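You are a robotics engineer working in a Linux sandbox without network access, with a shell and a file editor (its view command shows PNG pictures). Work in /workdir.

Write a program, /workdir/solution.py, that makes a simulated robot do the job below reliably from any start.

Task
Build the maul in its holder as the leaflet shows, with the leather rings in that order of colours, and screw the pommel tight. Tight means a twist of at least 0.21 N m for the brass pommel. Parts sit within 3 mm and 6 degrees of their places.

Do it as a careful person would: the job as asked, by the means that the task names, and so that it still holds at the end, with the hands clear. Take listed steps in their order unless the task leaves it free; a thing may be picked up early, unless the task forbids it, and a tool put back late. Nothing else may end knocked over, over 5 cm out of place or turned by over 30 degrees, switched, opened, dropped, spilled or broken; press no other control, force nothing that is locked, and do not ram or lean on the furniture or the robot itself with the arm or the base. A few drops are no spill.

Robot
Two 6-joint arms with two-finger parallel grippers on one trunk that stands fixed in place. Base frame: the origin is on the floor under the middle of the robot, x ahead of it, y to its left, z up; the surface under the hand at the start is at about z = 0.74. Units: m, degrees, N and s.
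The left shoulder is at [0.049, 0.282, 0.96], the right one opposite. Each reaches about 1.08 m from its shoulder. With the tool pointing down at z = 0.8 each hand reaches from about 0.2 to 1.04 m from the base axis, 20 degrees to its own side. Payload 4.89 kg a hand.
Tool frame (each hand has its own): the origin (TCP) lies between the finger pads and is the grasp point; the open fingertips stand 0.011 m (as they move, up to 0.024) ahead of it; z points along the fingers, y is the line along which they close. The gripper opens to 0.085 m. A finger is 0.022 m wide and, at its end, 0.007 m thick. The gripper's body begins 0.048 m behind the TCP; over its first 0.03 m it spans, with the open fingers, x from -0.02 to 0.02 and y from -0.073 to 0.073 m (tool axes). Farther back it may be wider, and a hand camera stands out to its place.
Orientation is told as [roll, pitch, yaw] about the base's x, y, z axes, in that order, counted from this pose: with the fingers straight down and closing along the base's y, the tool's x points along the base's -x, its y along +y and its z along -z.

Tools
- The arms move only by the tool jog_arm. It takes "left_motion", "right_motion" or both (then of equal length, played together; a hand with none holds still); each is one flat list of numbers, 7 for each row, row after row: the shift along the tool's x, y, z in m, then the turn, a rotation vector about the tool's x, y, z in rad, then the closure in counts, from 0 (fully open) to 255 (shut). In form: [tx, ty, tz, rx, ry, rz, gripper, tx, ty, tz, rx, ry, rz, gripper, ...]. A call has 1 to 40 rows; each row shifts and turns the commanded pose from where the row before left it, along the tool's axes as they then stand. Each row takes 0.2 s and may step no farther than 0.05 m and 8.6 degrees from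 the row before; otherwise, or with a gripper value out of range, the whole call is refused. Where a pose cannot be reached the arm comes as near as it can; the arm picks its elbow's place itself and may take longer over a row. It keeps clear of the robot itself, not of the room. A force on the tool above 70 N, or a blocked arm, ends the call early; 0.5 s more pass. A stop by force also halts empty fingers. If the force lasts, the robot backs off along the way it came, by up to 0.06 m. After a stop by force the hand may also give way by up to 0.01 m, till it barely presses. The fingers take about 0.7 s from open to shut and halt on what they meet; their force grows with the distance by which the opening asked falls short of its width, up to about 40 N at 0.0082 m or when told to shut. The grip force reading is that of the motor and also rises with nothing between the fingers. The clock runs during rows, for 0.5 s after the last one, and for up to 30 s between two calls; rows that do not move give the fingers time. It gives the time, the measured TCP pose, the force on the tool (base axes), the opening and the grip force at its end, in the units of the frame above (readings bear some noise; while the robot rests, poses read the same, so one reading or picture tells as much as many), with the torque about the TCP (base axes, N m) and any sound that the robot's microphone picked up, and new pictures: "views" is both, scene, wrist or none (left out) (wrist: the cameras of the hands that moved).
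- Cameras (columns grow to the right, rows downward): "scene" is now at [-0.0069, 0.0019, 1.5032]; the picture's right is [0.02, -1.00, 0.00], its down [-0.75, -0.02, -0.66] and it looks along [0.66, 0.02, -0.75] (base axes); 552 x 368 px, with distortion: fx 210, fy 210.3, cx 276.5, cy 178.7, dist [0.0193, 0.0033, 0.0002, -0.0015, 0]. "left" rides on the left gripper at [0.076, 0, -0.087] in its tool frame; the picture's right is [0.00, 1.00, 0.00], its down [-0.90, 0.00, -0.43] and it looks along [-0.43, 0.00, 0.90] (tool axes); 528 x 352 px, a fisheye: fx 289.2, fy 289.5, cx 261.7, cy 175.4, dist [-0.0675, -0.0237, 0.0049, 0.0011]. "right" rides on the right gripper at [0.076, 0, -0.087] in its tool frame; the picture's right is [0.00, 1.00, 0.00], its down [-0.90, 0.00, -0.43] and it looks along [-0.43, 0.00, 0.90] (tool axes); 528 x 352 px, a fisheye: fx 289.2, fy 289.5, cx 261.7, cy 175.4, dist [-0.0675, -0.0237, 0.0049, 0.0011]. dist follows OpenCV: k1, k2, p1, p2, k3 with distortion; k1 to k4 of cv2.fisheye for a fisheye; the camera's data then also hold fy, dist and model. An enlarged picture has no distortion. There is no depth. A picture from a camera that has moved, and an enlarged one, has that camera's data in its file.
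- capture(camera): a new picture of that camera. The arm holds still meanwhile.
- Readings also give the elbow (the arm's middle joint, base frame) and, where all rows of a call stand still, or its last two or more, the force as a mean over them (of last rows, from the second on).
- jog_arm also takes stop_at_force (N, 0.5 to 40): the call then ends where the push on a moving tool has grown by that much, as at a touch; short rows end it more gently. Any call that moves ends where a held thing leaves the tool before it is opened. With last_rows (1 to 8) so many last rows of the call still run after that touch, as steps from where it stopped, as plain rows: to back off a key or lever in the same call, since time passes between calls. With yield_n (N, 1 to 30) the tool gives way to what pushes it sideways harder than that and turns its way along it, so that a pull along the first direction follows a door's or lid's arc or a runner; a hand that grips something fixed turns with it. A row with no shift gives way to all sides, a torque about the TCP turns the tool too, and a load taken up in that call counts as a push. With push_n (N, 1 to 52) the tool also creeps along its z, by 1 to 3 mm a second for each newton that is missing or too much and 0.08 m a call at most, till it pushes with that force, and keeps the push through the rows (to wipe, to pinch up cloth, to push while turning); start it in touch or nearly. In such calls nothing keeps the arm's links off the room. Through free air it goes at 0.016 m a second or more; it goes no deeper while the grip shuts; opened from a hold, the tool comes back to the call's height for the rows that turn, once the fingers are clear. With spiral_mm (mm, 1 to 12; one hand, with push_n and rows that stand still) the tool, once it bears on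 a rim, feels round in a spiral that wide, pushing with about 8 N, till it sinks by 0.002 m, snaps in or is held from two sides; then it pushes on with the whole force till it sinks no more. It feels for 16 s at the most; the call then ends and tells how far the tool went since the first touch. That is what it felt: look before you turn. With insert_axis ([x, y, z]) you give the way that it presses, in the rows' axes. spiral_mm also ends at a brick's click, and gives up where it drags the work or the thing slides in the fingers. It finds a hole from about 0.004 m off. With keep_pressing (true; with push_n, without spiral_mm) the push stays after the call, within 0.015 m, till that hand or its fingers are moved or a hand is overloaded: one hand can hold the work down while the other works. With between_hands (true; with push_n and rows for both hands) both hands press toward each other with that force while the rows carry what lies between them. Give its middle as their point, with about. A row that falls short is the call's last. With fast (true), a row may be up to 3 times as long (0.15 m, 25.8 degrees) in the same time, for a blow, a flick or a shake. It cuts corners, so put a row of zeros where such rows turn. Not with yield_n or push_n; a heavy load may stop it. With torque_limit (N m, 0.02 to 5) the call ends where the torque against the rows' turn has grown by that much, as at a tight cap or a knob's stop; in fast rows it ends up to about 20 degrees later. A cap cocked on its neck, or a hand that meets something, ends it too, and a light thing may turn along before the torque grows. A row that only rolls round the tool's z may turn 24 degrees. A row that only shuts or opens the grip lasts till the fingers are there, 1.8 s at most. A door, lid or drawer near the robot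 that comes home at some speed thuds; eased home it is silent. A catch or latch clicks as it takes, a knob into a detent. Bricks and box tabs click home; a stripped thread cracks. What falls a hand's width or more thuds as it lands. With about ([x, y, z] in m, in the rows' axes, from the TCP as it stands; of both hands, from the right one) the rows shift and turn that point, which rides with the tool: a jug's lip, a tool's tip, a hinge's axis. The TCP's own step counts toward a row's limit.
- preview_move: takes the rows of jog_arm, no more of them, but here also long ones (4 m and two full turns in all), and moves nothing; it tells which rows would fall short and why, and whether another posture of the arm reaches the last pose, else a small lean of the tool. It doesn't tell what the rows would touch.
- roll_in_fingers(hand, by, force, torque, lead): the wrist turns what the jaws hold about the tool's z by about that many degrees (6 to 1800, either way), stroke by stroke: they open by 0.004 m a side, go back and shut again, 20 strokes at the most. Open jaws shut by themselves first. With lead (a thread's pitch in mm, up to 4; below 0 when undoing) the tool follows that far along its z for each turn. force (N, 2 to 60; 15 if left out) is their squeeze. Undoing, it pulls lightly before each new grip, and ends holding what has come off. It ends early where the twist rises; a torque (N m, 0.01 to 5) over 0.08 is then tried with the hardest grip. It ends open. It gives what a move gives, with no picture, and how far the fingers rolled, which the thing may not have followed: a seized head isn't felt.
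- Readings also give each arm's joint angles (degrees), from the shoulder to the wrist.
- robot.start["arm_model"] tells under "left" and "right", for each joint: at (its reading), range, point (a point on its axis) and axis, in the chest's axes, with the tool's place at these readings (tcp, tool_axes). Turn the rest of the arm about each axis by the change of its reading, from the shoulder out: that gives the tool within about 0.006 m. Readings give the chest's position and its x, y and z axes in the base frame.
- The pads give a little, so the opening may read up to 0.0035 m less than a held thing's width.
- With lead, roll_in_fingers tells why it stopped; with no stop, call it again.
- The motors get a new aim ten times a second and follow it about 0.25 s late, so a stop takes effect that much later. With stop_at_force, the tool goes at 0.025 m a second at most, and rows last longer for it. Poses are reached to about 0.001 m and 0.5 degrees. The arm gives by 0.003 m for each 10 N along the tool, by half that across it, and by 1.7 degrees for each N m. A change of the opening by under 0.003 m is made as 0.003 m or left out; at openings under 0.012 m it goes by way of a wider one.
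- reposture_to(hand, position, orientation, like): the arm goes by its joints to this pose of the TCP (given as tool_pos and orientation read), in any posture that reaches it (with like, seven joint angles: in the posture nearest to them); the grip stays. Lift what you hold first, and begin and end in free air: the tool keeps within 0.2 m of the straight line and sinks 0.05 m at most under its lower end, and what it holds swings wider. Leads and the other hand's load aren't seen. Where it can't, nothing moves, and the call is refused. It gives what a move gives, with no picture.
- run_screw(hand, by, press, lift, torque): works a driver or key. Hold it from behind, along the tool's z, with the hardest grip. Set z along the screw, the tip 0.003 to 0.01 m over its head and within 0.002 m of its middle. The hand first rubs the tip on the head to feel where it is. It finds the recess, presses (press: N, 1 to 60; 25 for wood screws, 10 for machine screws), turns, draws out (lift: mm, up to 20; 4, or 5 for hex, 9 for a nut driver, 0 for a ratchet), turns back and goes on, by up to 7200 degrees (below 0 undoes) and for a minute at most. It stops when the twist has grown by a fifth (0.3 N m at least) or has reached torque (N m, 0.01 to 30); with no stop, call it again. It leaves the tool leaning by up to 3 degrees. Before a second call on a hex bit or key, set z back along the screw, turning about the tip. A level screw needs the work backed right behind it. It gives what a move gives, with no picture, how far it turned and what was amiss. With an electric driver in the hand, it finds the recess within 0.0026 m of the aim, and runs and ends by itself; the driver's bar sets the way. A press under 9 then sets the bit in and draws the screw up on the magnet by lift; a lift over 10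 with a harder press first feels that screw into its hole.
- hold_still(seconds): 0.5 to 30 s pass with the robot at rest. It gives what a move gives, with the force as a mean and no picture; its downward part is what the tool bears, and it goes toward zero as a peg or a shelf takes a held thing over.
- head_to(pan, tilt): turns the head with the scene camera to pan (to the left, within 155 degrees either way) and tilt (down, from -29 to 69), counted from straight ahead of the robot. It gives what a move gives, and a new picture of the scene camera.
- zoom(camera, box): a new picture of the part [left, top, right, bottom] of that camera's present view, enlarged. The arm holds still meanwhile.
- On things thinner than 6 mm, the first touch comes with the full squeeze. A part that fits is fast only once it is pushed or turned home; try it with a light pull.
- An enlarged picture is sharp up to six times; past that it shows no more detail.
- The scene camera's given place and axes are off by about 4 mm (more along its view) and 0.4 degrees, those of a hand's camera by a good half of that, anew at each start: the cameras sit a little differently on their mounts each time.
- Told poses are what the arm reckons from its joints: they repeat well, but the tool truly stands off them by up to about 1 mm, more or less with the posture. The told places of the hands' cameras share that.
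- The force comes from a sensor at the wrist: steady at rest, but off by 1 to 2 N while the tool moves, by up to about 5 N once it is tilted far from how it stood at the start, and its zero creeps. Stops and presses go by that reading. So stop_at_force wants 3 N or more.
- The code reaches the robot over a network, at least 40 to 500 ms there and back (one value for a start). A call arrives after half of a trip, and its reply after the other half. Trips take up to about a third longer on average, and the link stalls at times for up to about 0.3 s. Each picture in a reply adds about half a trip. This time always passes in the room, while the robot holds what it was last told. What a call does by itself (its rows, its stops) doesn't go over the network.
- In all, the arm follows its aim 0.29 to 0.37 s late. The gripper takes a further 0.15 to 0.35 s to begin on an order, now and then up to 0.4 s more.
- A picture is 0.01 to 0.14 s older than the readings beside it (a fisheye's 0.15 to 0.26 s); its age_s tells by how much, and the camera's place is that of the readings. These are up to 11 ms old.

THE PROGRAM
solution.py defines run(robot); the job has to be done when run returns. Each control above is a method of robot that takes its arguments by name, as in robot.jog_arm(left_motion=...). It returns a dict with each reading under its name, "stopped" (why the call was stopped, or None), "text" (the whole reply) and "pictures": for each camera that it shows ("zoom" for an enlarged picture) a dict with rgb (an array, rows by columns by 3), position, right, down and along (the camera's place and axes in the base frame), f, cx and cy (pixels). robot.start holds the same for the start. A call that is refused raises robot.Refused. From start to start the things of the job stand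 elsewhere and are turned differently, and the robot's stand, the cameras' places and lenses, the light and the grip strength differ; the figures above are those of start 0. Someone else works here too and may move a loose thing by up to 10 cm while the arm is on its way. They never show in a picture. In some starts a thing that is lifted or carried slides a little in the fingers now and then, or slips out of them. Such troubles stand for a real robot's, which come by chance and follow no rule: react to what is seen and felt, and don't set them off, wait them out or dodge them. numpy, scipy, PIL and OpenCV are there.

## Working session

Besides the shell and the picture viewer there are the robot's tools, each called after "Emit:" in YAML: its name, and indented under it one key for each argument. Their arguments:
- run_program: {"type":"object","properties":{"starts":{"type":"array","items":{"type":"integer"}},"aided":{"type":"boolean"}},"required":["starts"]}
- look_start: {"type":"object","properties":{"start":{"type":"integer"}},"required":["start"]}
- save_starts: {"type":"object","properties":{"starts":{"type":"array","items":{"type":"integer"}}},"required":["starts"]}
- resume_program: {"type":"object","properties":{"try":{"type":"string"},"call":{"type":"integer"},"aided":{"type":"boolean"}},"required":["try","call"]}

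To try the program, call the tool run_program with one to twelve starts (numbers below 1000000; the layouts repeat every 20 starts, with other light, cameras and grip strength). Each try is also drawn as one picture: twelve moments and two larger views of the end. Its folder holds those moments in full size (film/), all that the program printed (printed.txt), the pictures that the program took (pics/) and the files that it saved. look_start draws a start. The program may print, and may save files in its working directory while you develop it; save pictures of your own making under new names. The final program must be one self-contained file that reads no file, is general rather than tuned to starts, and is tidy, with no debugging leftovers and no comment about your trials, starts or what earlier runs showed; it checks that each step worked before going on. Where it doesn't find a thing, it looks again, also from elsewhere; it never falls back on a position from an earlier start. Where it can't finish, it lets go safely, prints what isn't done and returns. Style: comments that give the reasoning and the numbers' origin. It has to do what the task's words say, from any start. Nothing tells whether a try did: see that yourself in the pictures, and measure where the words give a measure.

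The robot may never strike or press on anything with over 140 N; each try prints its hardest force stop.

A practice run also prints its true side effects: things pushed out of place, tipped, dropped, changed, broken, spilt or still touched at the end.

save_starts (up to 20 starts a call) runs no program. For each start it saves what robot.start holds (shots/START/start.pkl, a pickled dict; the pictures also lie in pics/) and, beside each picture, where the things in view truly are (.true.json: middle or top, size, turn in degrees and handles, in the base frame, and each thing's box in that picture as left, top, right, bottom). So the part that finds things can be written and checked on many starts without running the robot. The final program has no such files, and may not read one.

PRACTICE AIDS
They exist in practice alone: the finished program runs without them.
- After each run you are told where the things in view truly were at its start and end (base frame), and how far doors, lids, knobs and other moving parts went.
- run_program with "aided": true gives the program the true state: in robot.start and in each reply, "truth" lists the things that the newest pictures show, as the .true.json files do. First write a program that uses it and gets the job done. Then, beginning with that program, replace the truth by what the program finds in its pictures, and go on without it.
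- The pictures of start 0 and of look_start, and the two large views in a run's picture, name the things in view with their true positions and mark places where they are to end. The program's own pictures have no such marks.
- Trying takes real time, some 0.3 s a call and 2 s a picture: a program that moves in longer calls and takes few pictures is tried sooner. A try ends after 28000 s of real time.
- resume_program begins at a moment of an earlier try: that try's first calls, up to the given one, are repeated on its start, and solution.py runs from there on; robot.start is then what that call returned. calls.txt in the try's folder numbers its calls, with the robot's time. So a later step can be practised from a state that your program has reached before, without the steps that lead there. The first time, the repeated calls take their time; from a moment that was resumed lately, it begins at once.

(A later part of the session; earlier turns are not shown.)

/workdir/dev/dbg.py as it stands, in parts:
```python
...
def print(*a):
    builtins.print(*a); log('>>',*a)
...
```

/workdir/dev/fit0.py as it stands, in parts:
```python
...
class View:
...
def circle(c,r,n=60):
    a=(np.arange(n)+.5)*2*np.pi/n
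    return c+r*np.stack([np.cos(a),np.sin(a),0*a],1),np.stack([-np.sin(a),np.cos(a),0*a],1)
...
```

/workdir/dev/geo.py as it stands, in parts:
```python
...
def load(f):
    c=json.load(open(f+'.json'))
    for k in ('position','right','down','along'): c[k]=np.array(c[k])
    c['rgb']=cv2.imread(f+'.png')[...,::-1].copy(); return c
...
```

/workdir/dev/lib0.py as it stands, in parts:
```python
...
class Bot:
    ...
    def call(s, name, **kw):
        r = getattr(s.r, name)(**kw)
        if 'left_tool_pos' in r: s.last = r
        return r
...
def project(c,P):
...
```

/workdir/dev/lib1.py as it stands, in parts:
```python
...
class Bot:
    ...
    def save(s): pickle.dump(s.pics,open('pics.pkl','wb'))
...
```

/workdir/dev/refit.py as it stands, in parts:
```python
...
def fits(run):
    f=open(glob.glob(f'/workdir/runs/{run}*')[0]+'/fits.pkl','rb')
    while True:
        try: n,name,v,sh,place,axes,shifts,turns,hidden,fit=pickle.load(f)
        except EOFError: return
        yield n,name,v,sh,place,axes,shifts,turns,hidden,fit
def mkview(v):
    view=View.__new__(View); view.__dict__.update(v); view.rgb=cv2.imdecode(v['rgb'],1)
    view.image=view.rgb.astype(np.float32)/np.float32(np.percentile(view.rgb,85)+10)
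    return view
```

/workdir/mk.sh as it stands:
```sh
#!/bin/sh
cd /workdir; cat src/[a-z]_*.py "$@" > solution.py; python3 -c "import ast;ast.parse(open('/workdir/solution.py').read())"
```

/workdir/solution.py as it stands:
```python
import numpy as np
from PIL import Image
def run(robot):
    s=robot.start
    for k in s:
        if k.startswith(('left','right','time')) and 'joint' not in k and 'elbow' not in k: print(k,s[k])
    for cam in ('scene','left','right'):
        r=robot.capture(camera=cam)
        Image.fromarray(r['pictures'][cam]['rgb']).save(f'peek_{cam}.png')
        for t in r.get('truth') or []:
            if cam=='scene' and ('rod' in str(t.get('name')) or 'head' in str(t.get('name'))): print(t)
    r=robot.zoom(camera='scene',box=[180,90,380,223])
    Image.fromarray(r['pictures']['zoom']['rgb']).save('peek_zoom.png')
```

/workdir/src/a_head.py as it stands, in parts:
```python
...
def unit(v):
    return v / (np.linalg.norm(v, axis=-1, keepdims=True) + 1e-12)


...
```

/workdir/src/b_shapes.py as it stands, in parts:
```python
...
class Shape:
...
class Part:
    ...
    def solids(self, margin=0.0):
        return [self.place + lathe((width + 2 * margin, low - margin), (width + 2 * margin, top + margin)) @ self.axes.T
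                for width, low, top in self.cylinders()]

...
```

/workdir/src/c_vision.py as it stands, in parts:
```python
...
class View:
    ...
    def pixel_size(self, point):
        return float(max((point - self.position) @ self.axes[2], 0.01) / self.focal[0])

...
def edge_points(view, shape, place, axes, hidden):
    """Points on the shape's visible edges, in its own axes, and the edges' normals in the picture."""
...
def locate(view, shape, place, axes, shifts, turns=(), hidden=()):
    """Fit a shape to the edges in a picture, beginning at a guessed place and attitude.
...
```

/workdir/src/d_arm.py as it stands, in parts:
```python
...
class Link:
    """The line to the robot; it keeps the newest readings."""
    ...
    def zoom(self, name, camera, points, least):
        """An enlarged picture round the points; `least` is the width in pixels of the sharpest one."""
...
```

```bash
cd /workdir && cat dev/refit.py; cat dev/tw_head.py | head -40; python3 - <<'E'
from PIL import Image
ims=[Image.open(f'/workdir/runs/043_start47/fit0{n}.jpg') for n in ('24_head','25_other','26_head','27_other')]
print([i.size for i in ims])
W=sum(i.size[0] for i in ims);H=max(i.size[1] for i in ims)
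m=Image.new('RGB',(W,H));x=0
for i in ims: m.paste(i,(x,0));x+=i.size[0]
m.thumbnail((1600,900)); m.save('/tmp/pm.png')
E
```

```text
import sys,pickle,glob
sys.path.insert(0,'/workdir/dev')
src=''.join(open(f).read() for f in sorted(glob.glob('/workdir/src/[a-z]_*.py')))
exec(src)
np.set_printoptions(precision=2,suppress=True,linewidth=200)
def fits(run):
    f=open(glob.glob(f'/workdir/runs/{run}*')[0]+'/fits.pkl','rb')
    while True:
        try: n,name,v,sh,place,axes,shifts,turns,hidden,fit=pickle.load(f)
        except EOFError: return
        yield n,name,v,sh,place,axes,shifts,turns,hidden,fit
def mkview(v):
    view=View.__new__(View); view.__dict__.update(v); view.rgb=cv2.imdecode(v['rgb'],1)
    view.image=view.rgb.astype(np.float32)/np.float32(np.percentile(view.rgb,85)+10)
    return view
import numpy as np
class T:
    def __init__(s,robot):
        s.robot=robot; st=robot.start
        s.h=max(('left','right'),key=lambda h:st[h+'_finger_force']); s.o='left' if s.h=='right' else 'right'; s.z=0; s.a0=None
    def go(s,deg,c=255,still=1,dz=0,**k):
        n=int(abs(deg)/23)+1
        s.r=s.robot.jog_arm(**{s.h+'_motion':[0,0,dz/n,0,0,float(np.radians(deg/n)),c]*n+[0,0,0,0,0,0,c]*still},**k)
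        return s.r[s.h+'_ft_torque'][2]-s.z
    def zero(s):
        s.z=0; s.go(0,130,3); a=s.go(0,130); s.go(0,255,3); b=s.go(0,255); s.z=(a+b)/2
    def ang(s):
        t={x['name']:x['yaw'] for x in s.robot.capture(camera=s.o)['truth']}
        a=-t.get('brass pommel',np.nan)
        if s.a0 is None: s.a0=a
        return (a-s.a0+180)%360-180
[(528, 528), (528, 528), (528, 528), (528, 528)]
```

View /tmp/pm.png

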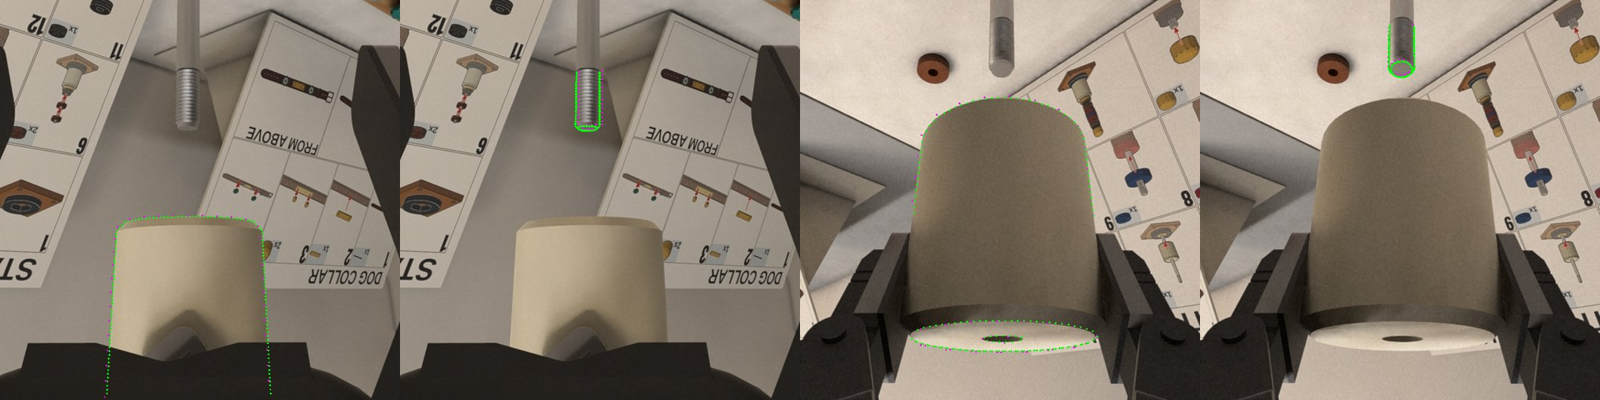

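```bash
cd /workdir && cat src/c_vision.py; grep -n "def rod_end" -A12 src/b_shapes.py; grep -n "^FOOT\b" -B1 -A3 src/b_shapes.py
```

```text
# ---- Measuring in pictures ----------------------------------------------------------------------
class View:
    """A picture with its camera; `axes` holds right, down and along as rows."""

    def __init__(self, picture):
        self.rgb, self.position = picture["rgb"], np.array(picture["position"], float)
        u, _, v = np.linalg.svd([picture["right"], picture["down"], picture["along"]])
        self.axes = u @ v
        self.focal = np.array([picture["f"], picture.get("fy", picture["f"])])
        self.centre = np.array([picture["cx"], picture["cy"]])
        self.size = np.array(self.rgb.shape[1::-1])
        self.fisheye, self.dist = picture.get("model") == "fisheye", picture.get("dist")
        # Scaled by the bright parts, so that one threshold for edges suits any light.
        self.image = self.rgb.astype(np.float32) / np.float32(np.percentile(self.rgb, 85) + 10)

    def project(self, points):
        q = (points - self.position) @ self.axes.T
        flat = q[..., :2] / np.maximum(q[..., 2:], 1e-3)
        if self.dist is not None:
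            r = np.linalg.norm(flat, axis=-1, keepdims=True) + 1e-9
            t = np.arctan(r) if self.fisheye else r
            flat = flat * t * (1 + self.dist[0] * t ** 2 + self.dist[1] * t ** 4) / r
        return self.centre + self.focal * flat

    def shows(self, pixels, margin=3):
        return np.all((pixels >= margin) & (pixels <= self.size - 1 - margin), axis=-1)

    def pixel_size(self, point):
        return float(max((point - self.position) @ self.axes[2], 0.01) / self.focal[0])

    def across(self, point):
        """The level direction that lies across the line of sight to a point."""
        return unit(np.cross(Z, point - self.position))

    def colours(self):
        """The picture in the terms of COLOUR; most of what lies round the middle is bare table."""
        smooth = cv2.GaussianBlur(self.rgb.astype(np.float32), (0, 0), 1.0) + 4
        pixels = smooth[::4, ::4].reshape(-1, 3)
        light = pixels.sum(1)
        white = np.median(pixels[light >= np.percentile(light, 35)], axis=0)
        return np.log(smooth / white) @ np.float32([[1 / 3, 1, 0], [1 / 3, -1, 1], [1 / 3, 0, -1]])

    def cover(self, solids, margin=0):
        """Mask of the pixels that these convex solids (each a set of points) take up."""
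        mask = np.zeros(self.rgb.shape[:2], np.uint8)
        for solid in solids:
            hull = cv2.convexHull(np.clip(self.project(solid), -1e4, 1e4).round().astype(np.int32))
            cv2.fillConvexPoly(mask, hull, 1)
            if margin:
                cv2.polylines(mask, [hull], True, 1, 2 * margin)
        return mask > 0


def sample(image, pixels):
    """The image's values at these pixels; they are folded into rows, as OpenCV limits a map's sides."""
    count = pixels.size // 2
    folded = np.resize(pixels.astype(np.float32), (count // 1024 + 1, 1024, 2))
    values = cv2.remap(image, folded, None, cv2.INTER_LINEAR, borderMode=cv2.BORDER_REPLICATE)
    return values.reshape(-1, *image.shape[2:])[:count].reshape(pixels.shape[:-1] + image.shape[2:])


def edge_points(view, shape, place, axes, hidden):
    """Points on the shape's visible edges, in its own axes, and the edges' normals in the picture."""
    lines = []
    if shape.body is not None:
        hull = cv2.convexHull(view.project(place + shape.body @ axes.T).astype(np.float32), returnPoints=False)
        lines.append(shape.body[np.append(hull, hull[0])])
    eye = (view.position - place) @ axes[:, 2]
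    for line in shape.lines:       # an end face shows only from beyond that end
        if shape.body is None or (eye - line[0, 2]) * np.sign(line[0, 2] - shape.body[:, 2].mean()) > 0.005:
            lines.append(line)
    drawn = [view.project(place + line @ axes.T) for line in lines]
    lengths = [np.append(0, np.cumsum(np.linalg.norm(np.diff(d, axis=0), axis=1))) for d in drawn]
    spacing = sum(length[-1] for length in lengths) / 200
    points, normals = [], []
    for line, pixels, length in zip(lines, drawn, lengths):
        at = np.arange(spacing / 2, length[-1], spacing)
        piece = np.searchsorted(length, at) - 1
        points.append(np.stack([np.interp(at, length, line[:, k]) for k in range(3)], 1))
        normals.append(unit(pixels[piece + 1] - pixels[piece])[:, ::-1] * [1, -1])
    points, normals = np.vstack(points), np.vstack(normals)
    pixels = view.project(place + points @ axes.T)
    keep = view.shows(pixels)
    if shape.cut:
        keep &= points[:, 2] > shape.body[:, 2].min() + 0.0005
    solids = list(hidden) + ([] if shape.hollow is None else [place + shape.hollow @ axes.T])
    column, row = pixels[keep].round().astype(int).T
    keep[keep] = ~view.cover(solids, 2)[row, column]
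    if shape.stem:
        more_points, more_normals = edge_points(view, shape.stem, place, axes, hidden)
        return np.vstack([points[keep], more_points]), np.vstack([normals[keep], more_normals])
    return points[keep], normals[keep]


def nearest_edges(smooth, pixels, normals, reach):
    """For each pixel the clearest step in colour along its normal: how far off, and how clear (0 to 1)."""
    offsets = np.arange(-reach - 1.5, reach + 1.6, 0.5)
    beside = normals[:, None, None, ::-1] * [1, -1] * np.arange(-2, 3)[:, None]
    profile = sample(smooth, pixels[:, None, None] + normals[:, None, None] * offsets[:, None, None] + beside).mean(2)
    slope = np.linalg.norm(profile[:, 3:] - profile[:, :-3], axis=2) / 1.5
    offsets = offsets[2:-2][:slope.shape[1] - 2] + 0.25
    before, here, after = slope[:, :-2], slope[:, 1:-1], slope[:, 2:]
    peaks = (here > before) & (here >= after)
    best = np.argmax(peaks * here * np.exp(-(offsets / reach) ** 2), 1)
    before, here, after, found = (a[np.arange(len(best)), best] for a in (before, here, after, peaks))
    between = 0.25 * (before - after) / np.minimum(before - 2 * here + after, -1e-9)
    # Grain gives slopes up to about 0.01 a pixel; a real edge has 0.04 or more.
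    return offsets[best] + found * between, found * np.clip((here - 0.008) / 0.03, 0, 1)


@dataclass
class Fit:
    place: np.ndarray
    axes: np.ndarray
    support: float       # the share of the shape's visible edges that the picture bears out


def locate(view, shape, place, axes, shifts, turns=(), hidden=()):
    """Fit a shape to the edges in a picture, beginning at a guessed place and attitude.

    `shifts` and `turns` list (direction, how far the guess may be off). The first two shifts and
    the first turn are searched on a grid; then all are refined by robust least squares.
    """
    reach = np.array([r for _, r in [*shifts, *turns]], float)
    shift_axes = np.array([a for a, _ in shifts])
    turn_axes = np.array([a for a, _ in turns]).reshape(-1, 3)

    def posed(x):
        x = x * reach
        return place + x[:len(shifts)] @ shift_axes, turn(x[len(shifts):] @ turn_axes, 1) @ axes

    def drawn(x, points):
        p, a = posed(x)
        return view.project(p + points @ a.T)

    pixel = view.pixel_size(place)
    step = max(1.5, reach[:2].max() / pixel / 22)
    blurred = cv2.GaussianBlur(view.image, (0, 0), 0.7 * step)
    slopes = [cv2.Sobel(blurred, cv2.CV_32F, *d) * np.float32(step / 8) for d in ((1, 0), (0, 1))]
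    ticks = [np.linspace(-1, 1, 2 * int(np.ceil(r / pixel / step)) + 1) for r in reach[:2]]
    grid = np.array(list(itertools.product(*ticks)))
    sweep = 0
    if turns:
        outline = np.vstack(shape.lines) if shape.body is None else (shape.stem or shape).body
        lever = np.linalg.norm(outline, axis=1).mean()
        sweep = min(8, int(np.radians(reach[len(shifts)]) * lever / pixel / step / 2))
    x, best = np.zeros(len(reach)), -1.0
    for share in np.arange(-sweep, sweep + 1) / max(sweep, 1):
        candidate = np.zeros(len(reach))
        candidate[len(shifts):len(shifts) + 1] = share
        p, a = posed(candidate)
        points, normals = (v[::2] for v in edge_points(view, shape, p, a, hidden))
        if len(points) < 8:
            continue
        pixels = view.project(p + ((grid * reach[:2]) @ shift_axes[:2])[:, None] + points @ a.T)
        along = sum(sample(s, pixels) * n[:, None] for s, n in zip(slopes, normals.T))
        # The square root lets many faint edges count for more than a few strong ones of other things.
        score = (np.sqrt(np.minimum(np.linalg.norm(along, axis=2), 0.25)) * view.shows(pixels)).mean(1)
        if score.max() > best:
            best, candidate[:2] = score.max(), grid[score.argmax()]
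            x = candidate
    smooth = cv2.GaussianBlur(view.image, (0, 0), 0.9)
    for search in (2 * step + 2, step + 2, 3, 2.5):
        points, normals = edge_points(view, shape, *posed(x), hidden)
        if len(points) < 16:
            return Fit(place, axes, 0.0)
        pixels = drawn(x, points)
        offsets, clear = nearest_edges(smooth, pixels, normals, np.ceil(search))

        def misfit(x):
            return np.sum((drawn(x, points) - pixels) * normals, 1) - offsets

        x = least_squares(lambda x: np.append(clear * misfit(x), 2 * x), x, loss="soft_l1",
                          f_scale=max(0.5, search / 8), max_nfev=20).x
    close = np.abs(misfit(x)) < max(1.2, 0.00025 / pixel)
    return Fit(*posed(x), float(np.mean(close * (clear > 0.2))))


47:def rod_end(length):
48-    """So much of the rod's chamfered end, about the middle of its tip."""
49-    return Shape(lathe((0.008, 0), (0.0098, -0.001), (0.0098, -length)), (circle(0.008, 0),), cut=True)
50-
51-
52-def pad_edges(width):
53-    """The edges of the finger pads that a hand's own camera sees against the room (tool axes).
54-
55-    A pad is 22 mm wide and 6.5 mm thick, and its corners are rounded by 5 mm.
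56-    """
57-    tip, lines = fingertip(width), []
58-    for side in (1, -1):
59-        inner, outer = side * width / 2, side * (width / 2 + 0.0065)
39-                              (0.008, 0.024)), (circle(BORE, 0), circle(0.029, 0)))
40:FOOT = Shape(np.vstack([hexagon(FOOT_FLATS, 0), hexagon(FOOT_FLATS, FOOT_HEIGHT)]),
41-             (hexagon(FOOT_FLATS, FOOT_HEIGHT),), hollow=lathe((0.015, FOOT_HEIGHT), (0.022, ROD_LENGTH)))
42-SHAPE["rod"] = replace(FOOT, stem=Shape(lathe((ROD_WIDTH, FOOT_HEIGHT), (ROD_WIDTH, ROD_LENGTH)), cut=True))
43-SHAPE["holder"] = Shape(lathe((SOCKET_WIDTH, 0), (SOCKET_WIDTH, SOCKET_DEPTH)),      # the socket on its plate
```

```bash
cd /workdir && cat > dev/peek2.py <<'E'
import pickle
def run(robot):
    link=Link(robot)
    cam=View(link.call('capture',camera='right')['pictures']['right'])
    part=Part('head',np.array([0.650,-0.0698,0.987]),np.eye(3)); tip=np.array([0.6495,-0.0698,0.951])
    out=[]
    for k in range(3):
        v=link.zoom('right',cam,np.vstack([*part.solids(0.008), tip + circle(0.02, -0.028)]),88)
        d=dict(v.__dict__); d.pop('image'); d['rgb']=cv2.imencode('.png',d['rgb'])[1]; out.append(d)
    pickle.dump(out,open('views.pkl','wb'))
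E
./mk.sh dev/peek2.py
```

```text
(no output)
```

Emit:
resume_program:
  try: "042_start47"
  call: 42

```text
start 47: the program ran to its end; ended at 94 s after 4 calls; force stops 0; side effects: maul head is still touched; picture: runs/048_start47/film.png
truly, at the start (base frame, m): core rod middle [0.685, -0.199, 0.84], turned 62.0 degrees; maul head middle [0.678, 0.096, 0.771], turned -78.0 degrees; brass ferrule middle [0.753, -0.098, 0.746], turned 3.0 degrees; leather ring middle [0.489, -0.312, 0.745], turned 61.0 degrees; leather ring middle [0.765, 0.056, 0.745], turned 89.0 degrees; leather ring middle [0.424, -0.135, 0.745], turned -69.0 degrees; leather ring middle [0.571, 0.03, 0.745], turned 178.0 degrees; leather ring middle [0.563, -0.366, 0.745], turned -159.0 degrees; leather ring middle [0.579, -0.174, 0.745], turned -97.0 degrees; leather ring middle [0.531, -0.105, 0.745], turned 69.0 degrees; leather ring middle [0.742, -0.265, 0.745], turned 144.0 degrees; leather ring middle [0.59, 0.103, 0.745], turned -149.0 degrees; brass pommel middle [0.502, -0.181, 0.752], turned 113.0 degrees; pony jaw middle [0.558, -0.489, 0.831], turned -90.0 degrees; pony jaw middle [0.48, -0.489, 0.831], turned -90.0 degrees; spacer block middle [0.402, -0.495, 0.793], turned -90.0 degrees
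truly, at the end (base frame, m): core rod middle [0.65, -0.07, 0.852], turned 89.0 degrees; maul head middle [0.649, -0.069, 1.017], turned -78.0 degrees; brass ferrule middle [0.753, -0.098, 0.746], turned 3.0 degrees; leather ring middle [0.489, -0.312, 0.745], turned 61.0 degrees; leather ring middle [0.765, 0.056, 0.745], turned 89.0 degrees; leather ring middle [0.424, -0.135, 0.745], turned -69.0 degrees; leather ring middle [0.571, 0.03, 0.745], turned 178.0 degrees; leather ring middle [0.563, -0.366, 0.745], turned -159.0 degrees; leather ring middle [0.579, -0.174, 0.745], turned -97.0 degrees; leather ring middle [0.531, -0.105, 0.745], turned 69.0 degrees; leather ring middle [0.742, -0.265, 0.745], turned 144.0 degrees; leather ring middle [0.59, 0.103, 0.745], turned -149.0 degrees; brass pommel middle [0.502, -0.181, 0.752], turned 113.0 degrees; maul leaflet middle [0.928, -0.135, 0.873], turned -90.0 degrees; pony jaw middle [0.558, -0.489, 0.831], turned -90.0 degrees; pony jaw middle [0.48, -0.489, 0.831], turned -90.0 degrees
```

```bash
cd /workdir && ./mk.sh && cat > dev/q1.py <<'E'
exec(open('/workdir/dev/refit.py').read())
F={f[0]:f for f in fits('043_start47') if f[0] in (24,25)}
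views=[F[24][2]]+pickle.load(open(sorted(glob.glob('/workdir/runs/*_start47/views.pkl'))[-1],'rb'))
rng=np.random.default_rng(0)
err=None
for i,v in enumerate(views):
    view=mkview(v)
    if i: print('cam diff',(views[0]['position']-view.position)*1000); view.position=views[0]['position']
    for n in (24,25):
        _,name,_,sh,place,axes,shifts,turns,hidden,fit=F[n]
        shape=Shape(**sh); res=[]
        for k in range(12):
            d=rng.uniform(-0.0015,0.0015,3)
            f=locate(view,shape,place+d,axes,shifts,turns,hidden)
            res.append((d[2]*1000,f.support,(f.place-place)@shifts[0][0]*1000))
        res=np.array(sorted(res))
        print(i,name,'dz',res[:,0].round(1),'\n   sup',res[:,1],'\n   across',res[:,2].round(1))
E
python3 dev/q1.py
```

```text
0 head dz [-1.5 -1.4 -1.4 -1.1 -0.6  0.1  0.1  0.4  0.5  0.7  1.2  1.5] 
   sup [0.79 0.79 0.79 0.79 0.79 0.79 0.79 0.79 0.79 0.79 0.79 0.79] 
   across [0.5 0.5 0.5 0.5 0.5 0.5 0.5 0.5 0.5 0.5 0.5 0.5]
0 other dz [-1.3 -1.3 -1.2 -0.5 -0.4 -0.3 -0.1  0.4  0.5  0.9  1.3  1.3] 
   sup [0.47 0.47 0.46 0.48 0.47 0.47 0.45 0.78 0.71 0.71 0.77 0.78] 
   across [-5.  -5.  -5.  -5.  -5.  -5.  -5.  -1.  -1.2 -1.2 -1.  -1. ]
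cam diff [-2.88  3.98  2.71]
1 head dz [-1.5 -0.8 -0.7 -0.   0.6  0.7  0.8  0.9  1.2  1.3  1.4  1.5] 
   sup [0.79 0.79 0.79 0.79 0.79 0.79 0.79 0.79 0.79 0.79 0.79 0.79] 
   across [2. 2. 2. 2. 2. 2. 2. 2. 2. 2. 2. 2.]
1 other dz [-1.5 -1.3 -1.1 -1.1 -0.8 -0.6  0.2  0.2  0.3  0.4  1.3  1.4] 
   sup [0.46 0.47 0.47 0.48 0.47 0.49 0.86 0.42 0.71 0.88 0.9  0.71] 
   across [-4.6 -4.6 -4.6 -4.6 -4.6 -4.6 -0.6  5.2 -0.9 -0.6 -0.6 -0.9]
cam diff [-2.88  3.98  2.71]
2 head dz [-1.4 -1.3 -1.  -0.5 -0.2  0.5  0.6  0.7  0.8  1.   1.1  1.1] 
   sup [0.79 0.79 0.79 0.79 0.79 0.79 0.79 0.79 0.79 0.79 0.79 0.79] 
   across [2. 2. 2. 2. 2. 2. 2. 2. 2. 2. 2. 2.]
2 other dz [-1.3 -1.1 -1.  -0.9 -0.5 -0.3  0.1  0.2  0.7  0.8  1.4  1.4] 
   sup [0.77 0.49 0.44 0.49 0.44 0.44 0.44 0.67 0.89 0.87 0.87 0.67] 
   across [-1.1 -4.6  5.2 -4.6  5.2  5.2  5.2 -0.9 -0.6 -0.6 -0.6 -0.9]
cam diff [-2.88  3.98  2.61]
3 head dz [-1.3 -1.1 -1.  -0.9 -0.5  0.3  0.6  0.9  0.9  1.1  1.2  1.5] 
   sup [0.8  0.79 0.79 0.79 0.8  0.8  0.79 0.8  0.79 0.79 0.8  0.8 ] 
   across [2. 2. 2. 2. 2. 2. 2. 2. 2. 2. 2. 2.]
3 other dz [-1.5 -1.2 -1.1 -0.8 -0.   0.1  0.8  0.8  0.9  1.1  1.4  1.4] 
   sup [0.8  0.46 0.47 0.47 0.88 0.48 0.88 0.88 0.68 0.88 0.88 0.84] 
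   across [-1.2 -4.6 -4.6 -4.6 -0.6 -4.6 -0.6 -0.6 -0.8 -0.6 -0.6 -0.6]
```

```bash
cd /workdir && ls -la runs/*/fits.pkl | awk '{printf "%s %.0fM  ", $9, $5/1e6} END{print ""}' | sed 's#runs/##g; s#/fits.pkl##g'; sed -n 175,260p src/d_arm.py; sed -n 1,46p src/b_shapes.py; grep -n "def likeness" -B14 -A8 src/*.py
```

```text
009_start0 4M  013_start0 1M  013_start1 2M  013_start2 1M  013_start3 2M  014_start0 29M  015_start1 35M  015_start3 35M  016_start10 31M  016_start2 33M  016_start4 37M  016_start5 32M  016_start6 34M  016_start7 21M  016_start8 1M  016_start9 34M  018_start12 38M  018_start13 33M  018_start15 36M  018_start8 34M  029_start1 6M  029_start10 6M  029_start3 6M  029_start5 5M  029_start6 5M  029_start9 5M  031_start1 30M  031_start14 36M  031_start9 40M  032_start16 39M  032_start7 36M  034_start12 34M  034_start17 8M  034_start8 29M  043_start47 41M  
        A still row at the end lets the arm come to rest for a picture. Gives the reason of a stop.
        """
        if opening is not None:
            self.closure = int(np.clip(round(255 * (1 - opening / 0.085)), 0, 255))
            rows = [np.zeros(6), np.zeros(6), *rows]
        rows = [[*row, self.closure] for row in [*rows, np.zeros(6)]]
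        for first in range(0, len(rows), 40):
            motion = [float(v) for row in rows[first:first + 40] for v in row]
            reply = self.link.call("jog_arm", **{f"{self.name}_motion": motion}, **options)
            if reply["stopped"]:
                break
        # Rows count from the commanded pose, which is not told. It is tracked and drawn part of the
        # way towards the readings, which scatter round it by 0.3 mm and 0.2 degrees from move to
        # move; after the arm has been stopped or turned aside it is set to them.
        off = self.position - self.aim
        self.aim = self.aim + off * (1.0 if reply["stopped"] or np.linalg.norm(off) > 0.0015 else 0.4)
        off = Rotation.from_matrix(self.aim_axes.T @ self.axes).as_rotvec(degrees=True)
        self.aim_axes = self.aim_axes @ turn(off, 1.0 if np.linalg.norm(off) > 0.7 else 0.25)
        return reply["stopped"]

    def follow(self, poses, opening=None):
        """Move through the poses along straight lines, and make sure that the last was reached."""
        for _ in range(2):        # half a degree in the tracked attitude puts the end of a long way 5 mm off
            rows = []
            for pose in stations([self.pose, *poses], 0.03 if self.load else 0.04):
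                axes = tool_axes(*pose[3:])
                rows.append([*(pose[:3] - self.aim) @ self.aim_axes,
                             *Rotation.from_matrix(self.aim_axes.T @ axes).as_rotvec()])
                self.aim, self.aim_axes = pose[:3], axes
            stopped = self.jog(rows, opening)
            miss = np.linalg.norm(self.position - poses[-1][:3])
            if stopped or miss > 0.015:
                break
            if miss < 0.005:
                return
            poses, opening = poses[-1:], None
        raise Trouble(f"the {self.name} arm fell short: {stopped or 'out of reach'}")

    def feel(self, legs, force=5.0):
        """Move straight from goal to goal, each (place, length of a row), until something is touched.

        The arm stops 0.3 s late, so rows of about 1 mm are used where a touch is to be expected.
        """
        rows = []
        for goal, step in legs:
            way, self.aim = goal - self.aim, goal
            n = max(1, int(np.ceil(np.linalg.norm(way) / step)))
            rows += [[*way @ self.aim_axes / n, 0, 0, 0]] * n
        return self.jog(rows, stop_at_force=force)

    def roll(self, degrees, pitch=0.0, **options):
        """Turn about the tool's z, following a thread of this pitch (mm); such a row may turn 24 degrees."""
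        n, sink = int(abs(degrees) / 23) + 1, pitch / 1000 * degrees / 360
        self.aim, self.aim_axes = self.aim + self.aim_axes[:, 2] * sink, self.aim_axes @ turn(Z, degrees)
        return self.jog([[0, 0, sink / n, 0, 0, np.radians(degrees / n)]] * n, **options)

    def look(self, points):
        """An enlarged picture of these points by the hand's camera, with its place corrected."""
        self.camera.position = self.position + self.axes @ self.mount[0]
        self.camera.axes = self.mount[1] @ self.axes.T
        view = self.link.zoom(self.name, self.camera, points, 88)      # 528 / 6: sharp up to six times
        view.position = view.position + self.camera_error @ view.axes
        return view

    def fingers(self):
        """The two fingers, pads and links, as solids that hide things in a picture."""
        width, tip = self.opening, fingertip(self.opening)
        solids = []
        for side in (1, -1):
            inner = side * width / 2
            solids += [block((-0.012, 0.012), (inner, inner + side * 0.008), (tip + 0.001, tip - 0.04)),
                       block((-0.009, 0.009), (inner, inner + side * 0.015), (tip - 0.005, tip - 0.04)),
                       block((-0.018, 0.018), (inner, inner + side * 0.035), (tip - 0.036, -0.09))]
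        return [self.position + solid @ self.axes.T for solid in solids]

    def calibrate(self):
        """Find the camera's true place from where it sees the finger pads, until two openings agree on it."""
        agreed = False
        for width in (0.03, 0.055, 0.04, 0.065, 0.02, 0.045):      # a narrow one first: it is fitted more surely
            self.jog([], width)
            corners = block((-0.02, 0.02), (-width / 2 - 0.014, width / 2 + 0.014), (-0.012, 0.03))
            view = self.look(self.position + corners @ self.axes.T)
            sight, level = unit(self.position + self.axes[:, 2] * 0.015 - view.position), self.axes[:, 1]
            fit = max((locate(view, pad_edges(self.opening), self.position + sight * depth, self.axes,
                              [(level, 0.008), (np.cross(sight, level), 0.008), (sight, 0.008)], [(sight, 0.3)])
                       for depth in (0, -0.005, 0.005)), key=lambda fit: fit.support)
# ---- Shapes: what a thing's edges are, about the middle of its underside -------------------------
def circle(width, z, n=48):
    a = np.linspace(0, 2 * np.pi, n + 1)
    return np.stack([width / 2 * np.cos(a), width / 2 * np.sin(a), np.full(n + 1, z)], 1)


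def hexagon(flats, z):
    return circle(flats * 2 / np.sqrt(3), z, 6) @ turn(Z, 30).T


def lathe(*profile):
    return np.vstack([circle(width, z) for width, z in profile])


def block(xs, ys, zs):
    return np.array(list(itertools.product(xs, ys, zs)), float)


@dataclass
class Shape:
    body: np.ndarray = None      # points whose hull gives the outline
    lines: tuple = ()            # further edges, on its end faces
    hollow: np.ndarray = None    # points whose hull holds no usable edges
    cut: bool = False            # whether the thing goes on below the body's lowest points
    stem: "Shape" = None         # a second body that stands on the first


def bored(kind, chamfer=0.0, less=0.0):
    width, height = SIZE[kind][0] - less, SIZE[kind][1]
    face = width - 2 * chamfer
    return Shape(lathe((face, 0), (width, chamfer), (width, height - chamfer), (face, height)),
                 tuple(circle(across, z) for across in (BORE, face) for z in (0, height)))


SHAPE = {kind: bored(kind, less=0.0004) for kind in RINGS}        # blur eats that much of a dark thing's width
SHAPE["head"] = bored("head", 0.0025)
SHAPE["ferrule"] = bored("ferrule", 0.001)
SHAPE["pommel"] = Shape(lathe((0.029, 0), (0.0317, 0.0015), (0.0317, 0.016), (0.028, 0.0205), (0.020, 0.0232),
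                              (0.008, 0.024)), (circle(BORE, 0), circle(0.029, 0)))
FOOT = Shape(np.vstack([hexagon(FOOT_FLATS, 0), hexagon(FOOT_FLATS, FOOT_HEIGHT)]),
             (hexagon(FOOT_FLATS, FOOT_HEIGHT),), hollow=lathe((0.015, FOOT_HEIGHT), (0.022, ROD_LENGTH)))
SHAPE["rod"] = replace(FOOT, stem=Shape(lathe((ROD_WIDTH, FOOT_HEIGHT), (ROD_WIDTH, ROD_LENGTH)), cut=True))
SHAPE["holder"] = Shape(lathe((SOCKET_WIDTH, 0), (SOCKET_WIDTH, SOCKET_DEPTH)),      # the socket on its plate
                        (hexagon(SOCKET_FLATS, SOCKET_DEPTH),))


src/e_survey.py-1-# ---- Finding the parts and what stands round them -------------------------------------------------
src/e_survey.py-2-AREA = (0.27, 0.96, -0.48, 0.48)      # x from, to, y from, to: the part of the bench that the hands can reach
src/e_survey.py-3-LEVELS = (0.0, PLATE_HEIGHT, PLATE_HEIGHT + SOCKET_DEPTH)
src/e_survey.py-4-CHANCE = 0.65           # a whole part bears out 0.8 or more of its edges; other things seldom reach this much
src/e_survey.py-5-
src/e_survey.py-6-
src/e_survey.py:7:def likeness(colours, kind):
src/e_survey.py-8-    """1 for the kind's own colour, 0 for others. Brightness counts less, as it depends on the shade."""
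src/e_survey.py-9-    return np.exp(-np.sum(((colours - np.float32(COLOUR[kind])) / np.float32([0.7, 0.25, 0.28])) ** 2, -1))
src/e_survey.py-10-
src/e_survey.py-11-
src/e_survey.py-12-def top_face(kind):
src/e_survey.py-13-    """Points on the face that looks up, halfway between its bore and its rim."""
src/e_survey.py-14-    width, height = {"rod": (0.026, FOOT_HEIGHT), "holder": (0.057, SOCKET_DEPTH), "pommel": (0.018, 0.02)}.get(
src/e_survey.py-15-        kind) or (0.66 * SIZE[kind][0], SIZE[kind][1])
```

```bash
cd /workdir && cat > dev/q2.py <<'E'
exec(open('/workdir/dev/refit.py').read())
import time
rng=np.random.default_rng(0)
for run in sys.argv[1:]:
    rows=[]; t=0
    for n,name,v,sh,place,axes,shifts,turns,hidden,fit in fits(run):
        if name!='other' or not sh['cut'] or abs(shifts[0][1]-0.007)>1e-6: continue
        view=mkview(v); shape=Shape(**sh); across=shifts[0][0]; depth=np.cross(across,Z)
        old=[];new=[]
        for k in range(4):
            d=rng.uniform(-0.0015,0.0015,3)
            f=locate(view,shape,place+d,axes,[(across,0.007),(Z,0.0006),(depth,0.001)],(),hidden)
            old.append((f.support,(f.place-place)@across*1000))
            t0=time.time()
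            fs=[locate(view,shape,place+d+across*o,axes,[(across,0.002),(Z,0.0006),(depth,0.001)],(),hidden) for o in (-0.006,-0.003,0,0.003,0.006)]
            t=time.time()-t0
            f=max(fs,key=lambda f:f.support)
            a=(f.place-place)@across*1000
            new.append((f.support,a,max([g.support for g in fs if abs((g.place-place)@across*1000-a)>1.5] or [0])))
        old,new=np.array(old),np.array(new); ref=new[new[:,0].argmax(),1]
        rows.append((n,(abs(old[:,1]-ref)>1).sum(),old[:,0].min(),(abs(new[:,1]-ref)>1).sum(),new[:,0].min(),np.ptp(new[:,1]),new[:,2].max()))
    r=np.array(rows)
    if len(r): print(run,len(r),'old wrong',int(r[:,1].sum()),'min sup %.2f'%r[:,2].min(),'| new wrong',int(r[:,3].sum()),'min sup %.2f'%r[:,4].min(),'spread max %.2f'%r[:,5].max(),'rival max %.2f'%r[:,6].max(),'t %.2f'%t,flush=True)
E
(python3 dev/q2.py 043_start47 034_start12 034_start8 032_start7 032_start16 031_start9 031_start14 031_start1 018_start8 > /tmp/a.txt 2>&1 &) ; timeout 560 python3 dev/q2.py 018_start15 018_start13 016_start10 016_start2 016_start4 016_start5 016_start6 016_start7 015_start3 014_start0 2>&1; cat /tmp/a.txt
```

```text
018_start15 24 old wrong 0 min sup 0.59 | new wrong 0 min sup 0.59 spread max 0.02 rival max 0.54 t 0.13
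018_start13 24 old wrong 0 min sup 0.57 | new wrong 0 min sup 0.54 spread max 0.35 rival max 0.61 t 0.19
016_start10 24 old wrong 0 min sup 0.57 | new wrong 0 min sup 0.66 spread max 0.44 rival max 0.54 t 0.19
016_start2 24 old wrong 0 min sup 0.60 | new wrong 0 min sup 0.58 spread max 0.03 rival max 0.57 t 0.21
016_start4 28 old wrong 0 min sup 0.60 | new wrong 0 min sup 0.60 spread max 0.39 rival max 0.51 t 0.12
016_start5 24 old wrong 1 min sup 0.39 | new wrong 0 min sup 0.50 spread max 0.02 rival max 0.55 t 0.21
016_start6 24 old wrong 0 min sup 0.55 | new wrong 0 min sup 0.63 spread max 0.33 rival max 0.57 t 0.12
016_start7 12 old wrong 0 min sup 0.64 | new wrong 0 min sup 0.70 spread max 0.02 rival max 0.57 t 0.12
015_start3 24 old wrong 0 min sup 0.57 | new wrong 0 min sup 0.57 spread max 0.34 rival max 0.51 t 0.20
Traceback (most recent call last):
  File "/workdir/dev/q2.py", line 7, in <module>
    if name!='other' or not sh['cut'] or abs(shifts[0][1]-0.007)>1e-6: continue
                            ~~^^^^^^^
KeyError: 'cut'
043_start47 24 old wrong 4 min sup 0.00 | new wrong 1 min sup 0.26 spread max 5.07 rival max 0.57 t 0.20
032_start7 24 old wrong 1 min sup 0.48 | new wrong 0 min sup 0.58 spread max 0.04 rival max 0.62 t 0.20
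032_start16 24 old wrong 0 min sup 0.57 | new wrong 0 min sup 0.57 spread max 0.53 rival max 0.56 t 0.22
031_start9 2 old wrong 0 min sup 0.67 | new wrong 0 min sup 0.78 spread max 0.00 rival max 0.54 t 0.14
031_start14 2 old wrong 0 min sup 0.81 | new wrong 0 min sup 0.81 spread max 0.00 rival max 0.55 t 0.21
Traceback (most recent call last):
  File "/workdir/dev/q2.py", line 6, in <module>
    for n,name,v,sh,place,axes,shifts,turns,hidden,fit in fits(run):
                                                          ~~~~^^^^^
  File "<string>", line 7, in fits
FileNotFoundError: [Errno 2] No such file or directory: '/workdir/runs/031_start10/fits.pkl'
```

```bash
cd /workdir && cat > dev/q3.py <<'E'
exec(open('/workdir/dev/refit.py').read())
rng=np.random.default_rng(0)
tiles=[]
def over(view,shape,f,hidden,txt):
    im=np.ascontiguousarray(view.rgb[...,::-1]).copy()
    c=view.project(f.place); s=0.022/view.pixel_size(f.place); k=130/s
    M=np.array([[k,0,130-k*c[0]],[0,k,130-k*c[1]]]); im=cv2.warpAffine(im,M,(260,260),flags=cv2.INTER_CUBIC)
    pts,_=edge_points(view,shape,f.place,f.axes,hidden)
    for u in view.project(f.place+pts@f.axes.T)[::4]: cv2.circle(im,tuple(int(round(x)) for x in (M@[*u,1])),1,(0,255,0),-1)
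    cv2.putText(im,txt,(3,14),0,0.42,(0,0,255),1); return im
for run in sys.argv[1:]:
    for n,name,v,sh,place,axes,shifts,turns,hidden,fit in fits(run):
        if name!='other' or not sh['cut'] or abs(shifts[0][1]-0.007)>1e-6: continue
        view=mkview(v); shape=Shape(**sh); across=shifts[0][0]; depth=np.cross(across,Z)
        worst=None
        for k in range(4):
            d=rng.uniform(-0.0015,0.0015,3)
            fs=[locate(view,shape,place+d+across*o,axes,[(across,0.002),(Z,0.0006),(depth,0.001)],(),hidden) for o in (-0.006,-0.003,0,0.003,0.006)]
            f=max(fs,key=lambda f:f.support); a=(f.place-place)@across*1000
            riv=max([g.support for g in fs if abs((g.place-place)@across*1000-a)>1.5] or [0])
            if worst is None or f.support-riv<worst[0]: worst=(f.support-riv,f,riv,d)
        if worst[0]<0.13:
            print(run,n,'logged %.2f'%fit['support'],'now %.2f rival %.2f'%(worst[1].support,worst[2]),worst[3]*1000,(fit['place']-place)*1000)
            tiles.append(over(view,shape,worst[1],hidden,'%s/%d %.2f r%.2f'%(run[-7:],n,worst[1].support,worst[2])))
tiles=tiles[:18]
while len(tiles)%6: tiles.append(tiles[0]*0)
cv2.imwrite('/tmp/pm.png',np.vstack([np.hstack(tiles[i:i+6]) for i in range(0,len(tiles),6)]))
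E
python3 dev/q3.py 043_start47 032_start7 032_start16 018_start15 018_start13 016_start2 016_start5 015_start3
```

```text
043_start47 33 logged 1.00 now 0.26 rival 0.23 [-0.04  1.17  1.3 ] [ 0.32 -0.95  0.  ]
043_start47 80 logged 0.81 now 0.54 rival 0.46 [ 0.07 -1.23  1.45] [ 1.06 -0.98 -0.37]
043_start47 100 logged 0.83 now 0.39 rival 0.37 [0.61 0.96 1.45] [ 0.11 -0.02  0.02]
032_start7 25 logged 0.87 now 0.59 rival 0.48 [1.3  0.55 0.97] [-0.57  0.72 -0.22]
032_start7 95 logged 0.67 now 0.69 rival 0.62 [-0.71  1.09 -0.69] [ 0.4   0.05 -0.51]
016_start2 85 logged 0.91 now 0.67 rival 0.55 [-0.16 -0.69  1.49] [ 1.08  1.56 -0.3 ]
016_start5 62 logged 0.92 now 0.62 rival 0.49 [ 1.42 -1.12  1.08] [-0.14  0.3  -1.08]
016_start5 80 logged 0.87 now 0.37 rival 0.30 [-1.26 -0.54  1.43] [ 1.71 -2.24 -0.62]
```

View /tmp/pm.png

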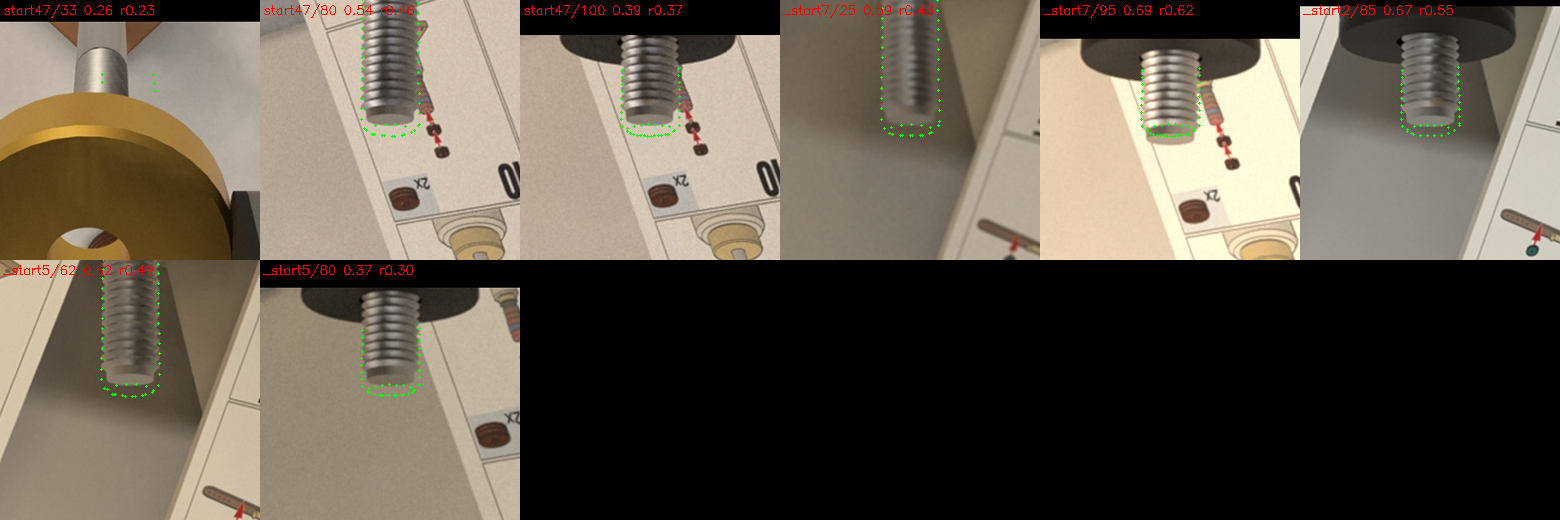

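```bash
cd /workdir && cat > dev/q2.py <<'E'
exec(open('/workdir/dev/refit.py').read().replace("{run}*","{run}"))
import time
rng=np.random.default_rng(0)
for run in sys.argv[1:]:
    rows=[]; t=0
    for n,name,v,sh,place,axes,shifts,turns,hidden,fit in fits(run):
        if name!='other' or not sh['cut'] or abs(shifts[0][1]-0.007)>1e-6: continue
        view=mkview(v); shape=Shape(**sh); across=shifts[0][0]; depth=np.cross(across,Z)
        side=abs(unit(place-view.position)[2])<0.6
        old=[];new=[]
        for k in range(3):
            d=rng.uniform(-0.0015,0.0015,3)*[1,1,0.7]
            f=locate(view,shape,place+d,axes,[(across,0.007),(Z,0.0006),(depth,0.001)],(),hidden)
            old.append((f.support,(f.place-place)@across*1000,(f.place-place)[2]*1000))
            t0=time.time()
            fs=[locate(view,shape,place+d+across*o+Z*z,axes,[(across,0.002),(Z,0.0006),(depth,0.001)],(),hidden) for o in (-0.006,-0.003,0,0.003,0.006) for z in (-0.001,0,0.001)]
            t=time.time()-t0
            f=max(fs,key=lambda f:f.support)
            a=(f.place-place)@across*1000
            new.append((f.support,a,f.support-max([g.support for g in fs if abs((g.place-place)@across*1000-a)>1.5] or [0]),(f.place-place)[2]*1000))
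        old,new=np.array(old),np.array(new); ref=new[new[:,0].argmax(),1]
        rows.append((n,(abs(old[:,1]-ref)>1).sum(),old[:,0].min(),(abs(new[:,1]-ref)>1).sum(),new[:,0].min(),np.ptp(new[:,1]),new[:,2].min(),side,old[:,2].min(),old[:,2].max(),new[:,3].min(),new[:,3].max()))
    r=np.array(rows)
    if len(r):
        s=r[r[:,7]>0]
        print(run,len(r),'old wrong',int(r[:,1].sum()),'min %.2f'%r[:,2].min(),'z %.1f..%.1f'%(s[:,8].min(),s[:,9].max()),'| new wrong',int(r[:,3].sum()),'min %.2f'%r[:,4].min(),'spread %.2f'%r[:,5].max(),'lead %.2f'%r[:,6].min(),'z %.1f..%.1f'%(s[:,10].min(),s[:,11].max()),'t %.2f'%t,flush=True)
E
(python3 dev/q2.py 043_start47 032_start7 032_start16 018_start8 018_start12 016_start9 > /tmp/a.txt 2>&1 &) ; timeout 560 python3 dev/q2.py 018_start15 018_start13 016_start10 016_start2 016_start5 016_start6 015_start3  2>&1; cat /tmp/a.txt
```

```text
018_start15 24 old wrong 0 min 0.59 z -2.6..1.2 | new wrong 0 min 0.66 spread 0.02 lead 0.19 z -1.3..1.1 t 0.65
018_start13 24 old wrong 0 min 0.57 z -2.0..0.3 | new wrong 0 min 0.74 spread 0.03 lead 0.27 z -1.9..0.0 t 0.38
016_start10 24 old wrong 0 min 0.67 z -2.2..1.2 | new wrong 0 min 0.78 spread 0.01 lead 0.30 z -0.9..1.4 t 0.38
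016_start2 24 old wrong 0 min 0.65 z -2.5..0.7 | new wrong 0 min 0.77 spread 0.03 lead 0.35 z -2.5..0.8 t 0.64
016_start5 24 old wrong 0 min 0.58 z -1.6..1.2 | new wrong 0 min 0.66 spread 0.01 lead 0.20 z -1.6..1.4 t 0.58
016_start6 24 old wrong 0 min 0.66 z -3.0..1.1 | new wrong 0 min 0.75 spread 0.32 lead 0.24 z -3.5..1.2 t 0.36
015_start3 24 old wrong 0 min 0.52 z -3.5..0.6 | new wrong 0 min 0.64 spread 0.31 lead 0.24 z -2.9..0.6 t 0.39
043_start47 24 old wrong 1 min 0.00 z -5.9..0.5 | new wrong 1 min 0.25 spread 5.05 lead 0.25 z -4.0..0.5 t 0.38
032_start7 24 old wrong 0 min 0.66 z -2.0..1.4 | new wrong 0 min 0.81 spread 0.03 lead 0.24 z -0.9..1.4 t 0.44
032_start16 24 old wrong 0 min 0.71 z -1.5..1.3 | new wrong 0 min 0.81 spread 0.03 lead 0.28 z -2.2..1.3 t 0.37
018_start8 26 old wrong 0 min 0.57 z -2.5..1.0 | new wrong 0 min 0.84 spread 0.02 lead 0.27 z -1.1..1.2 t 0.39
018_start12 24 old wrong 0 min 0.56 z -2.3..0.9 | new wrong 0 min 0.75 spread 0.02 lead 0.28 z -1.1..1.4 t 0.45
016_start9 24 old wrong 0 min 0.54 z -6.1..0.3 | new wrong 0 min 0.65 spread 0.32 lead 0.18 z -2.4..1.1 t 0.38
```

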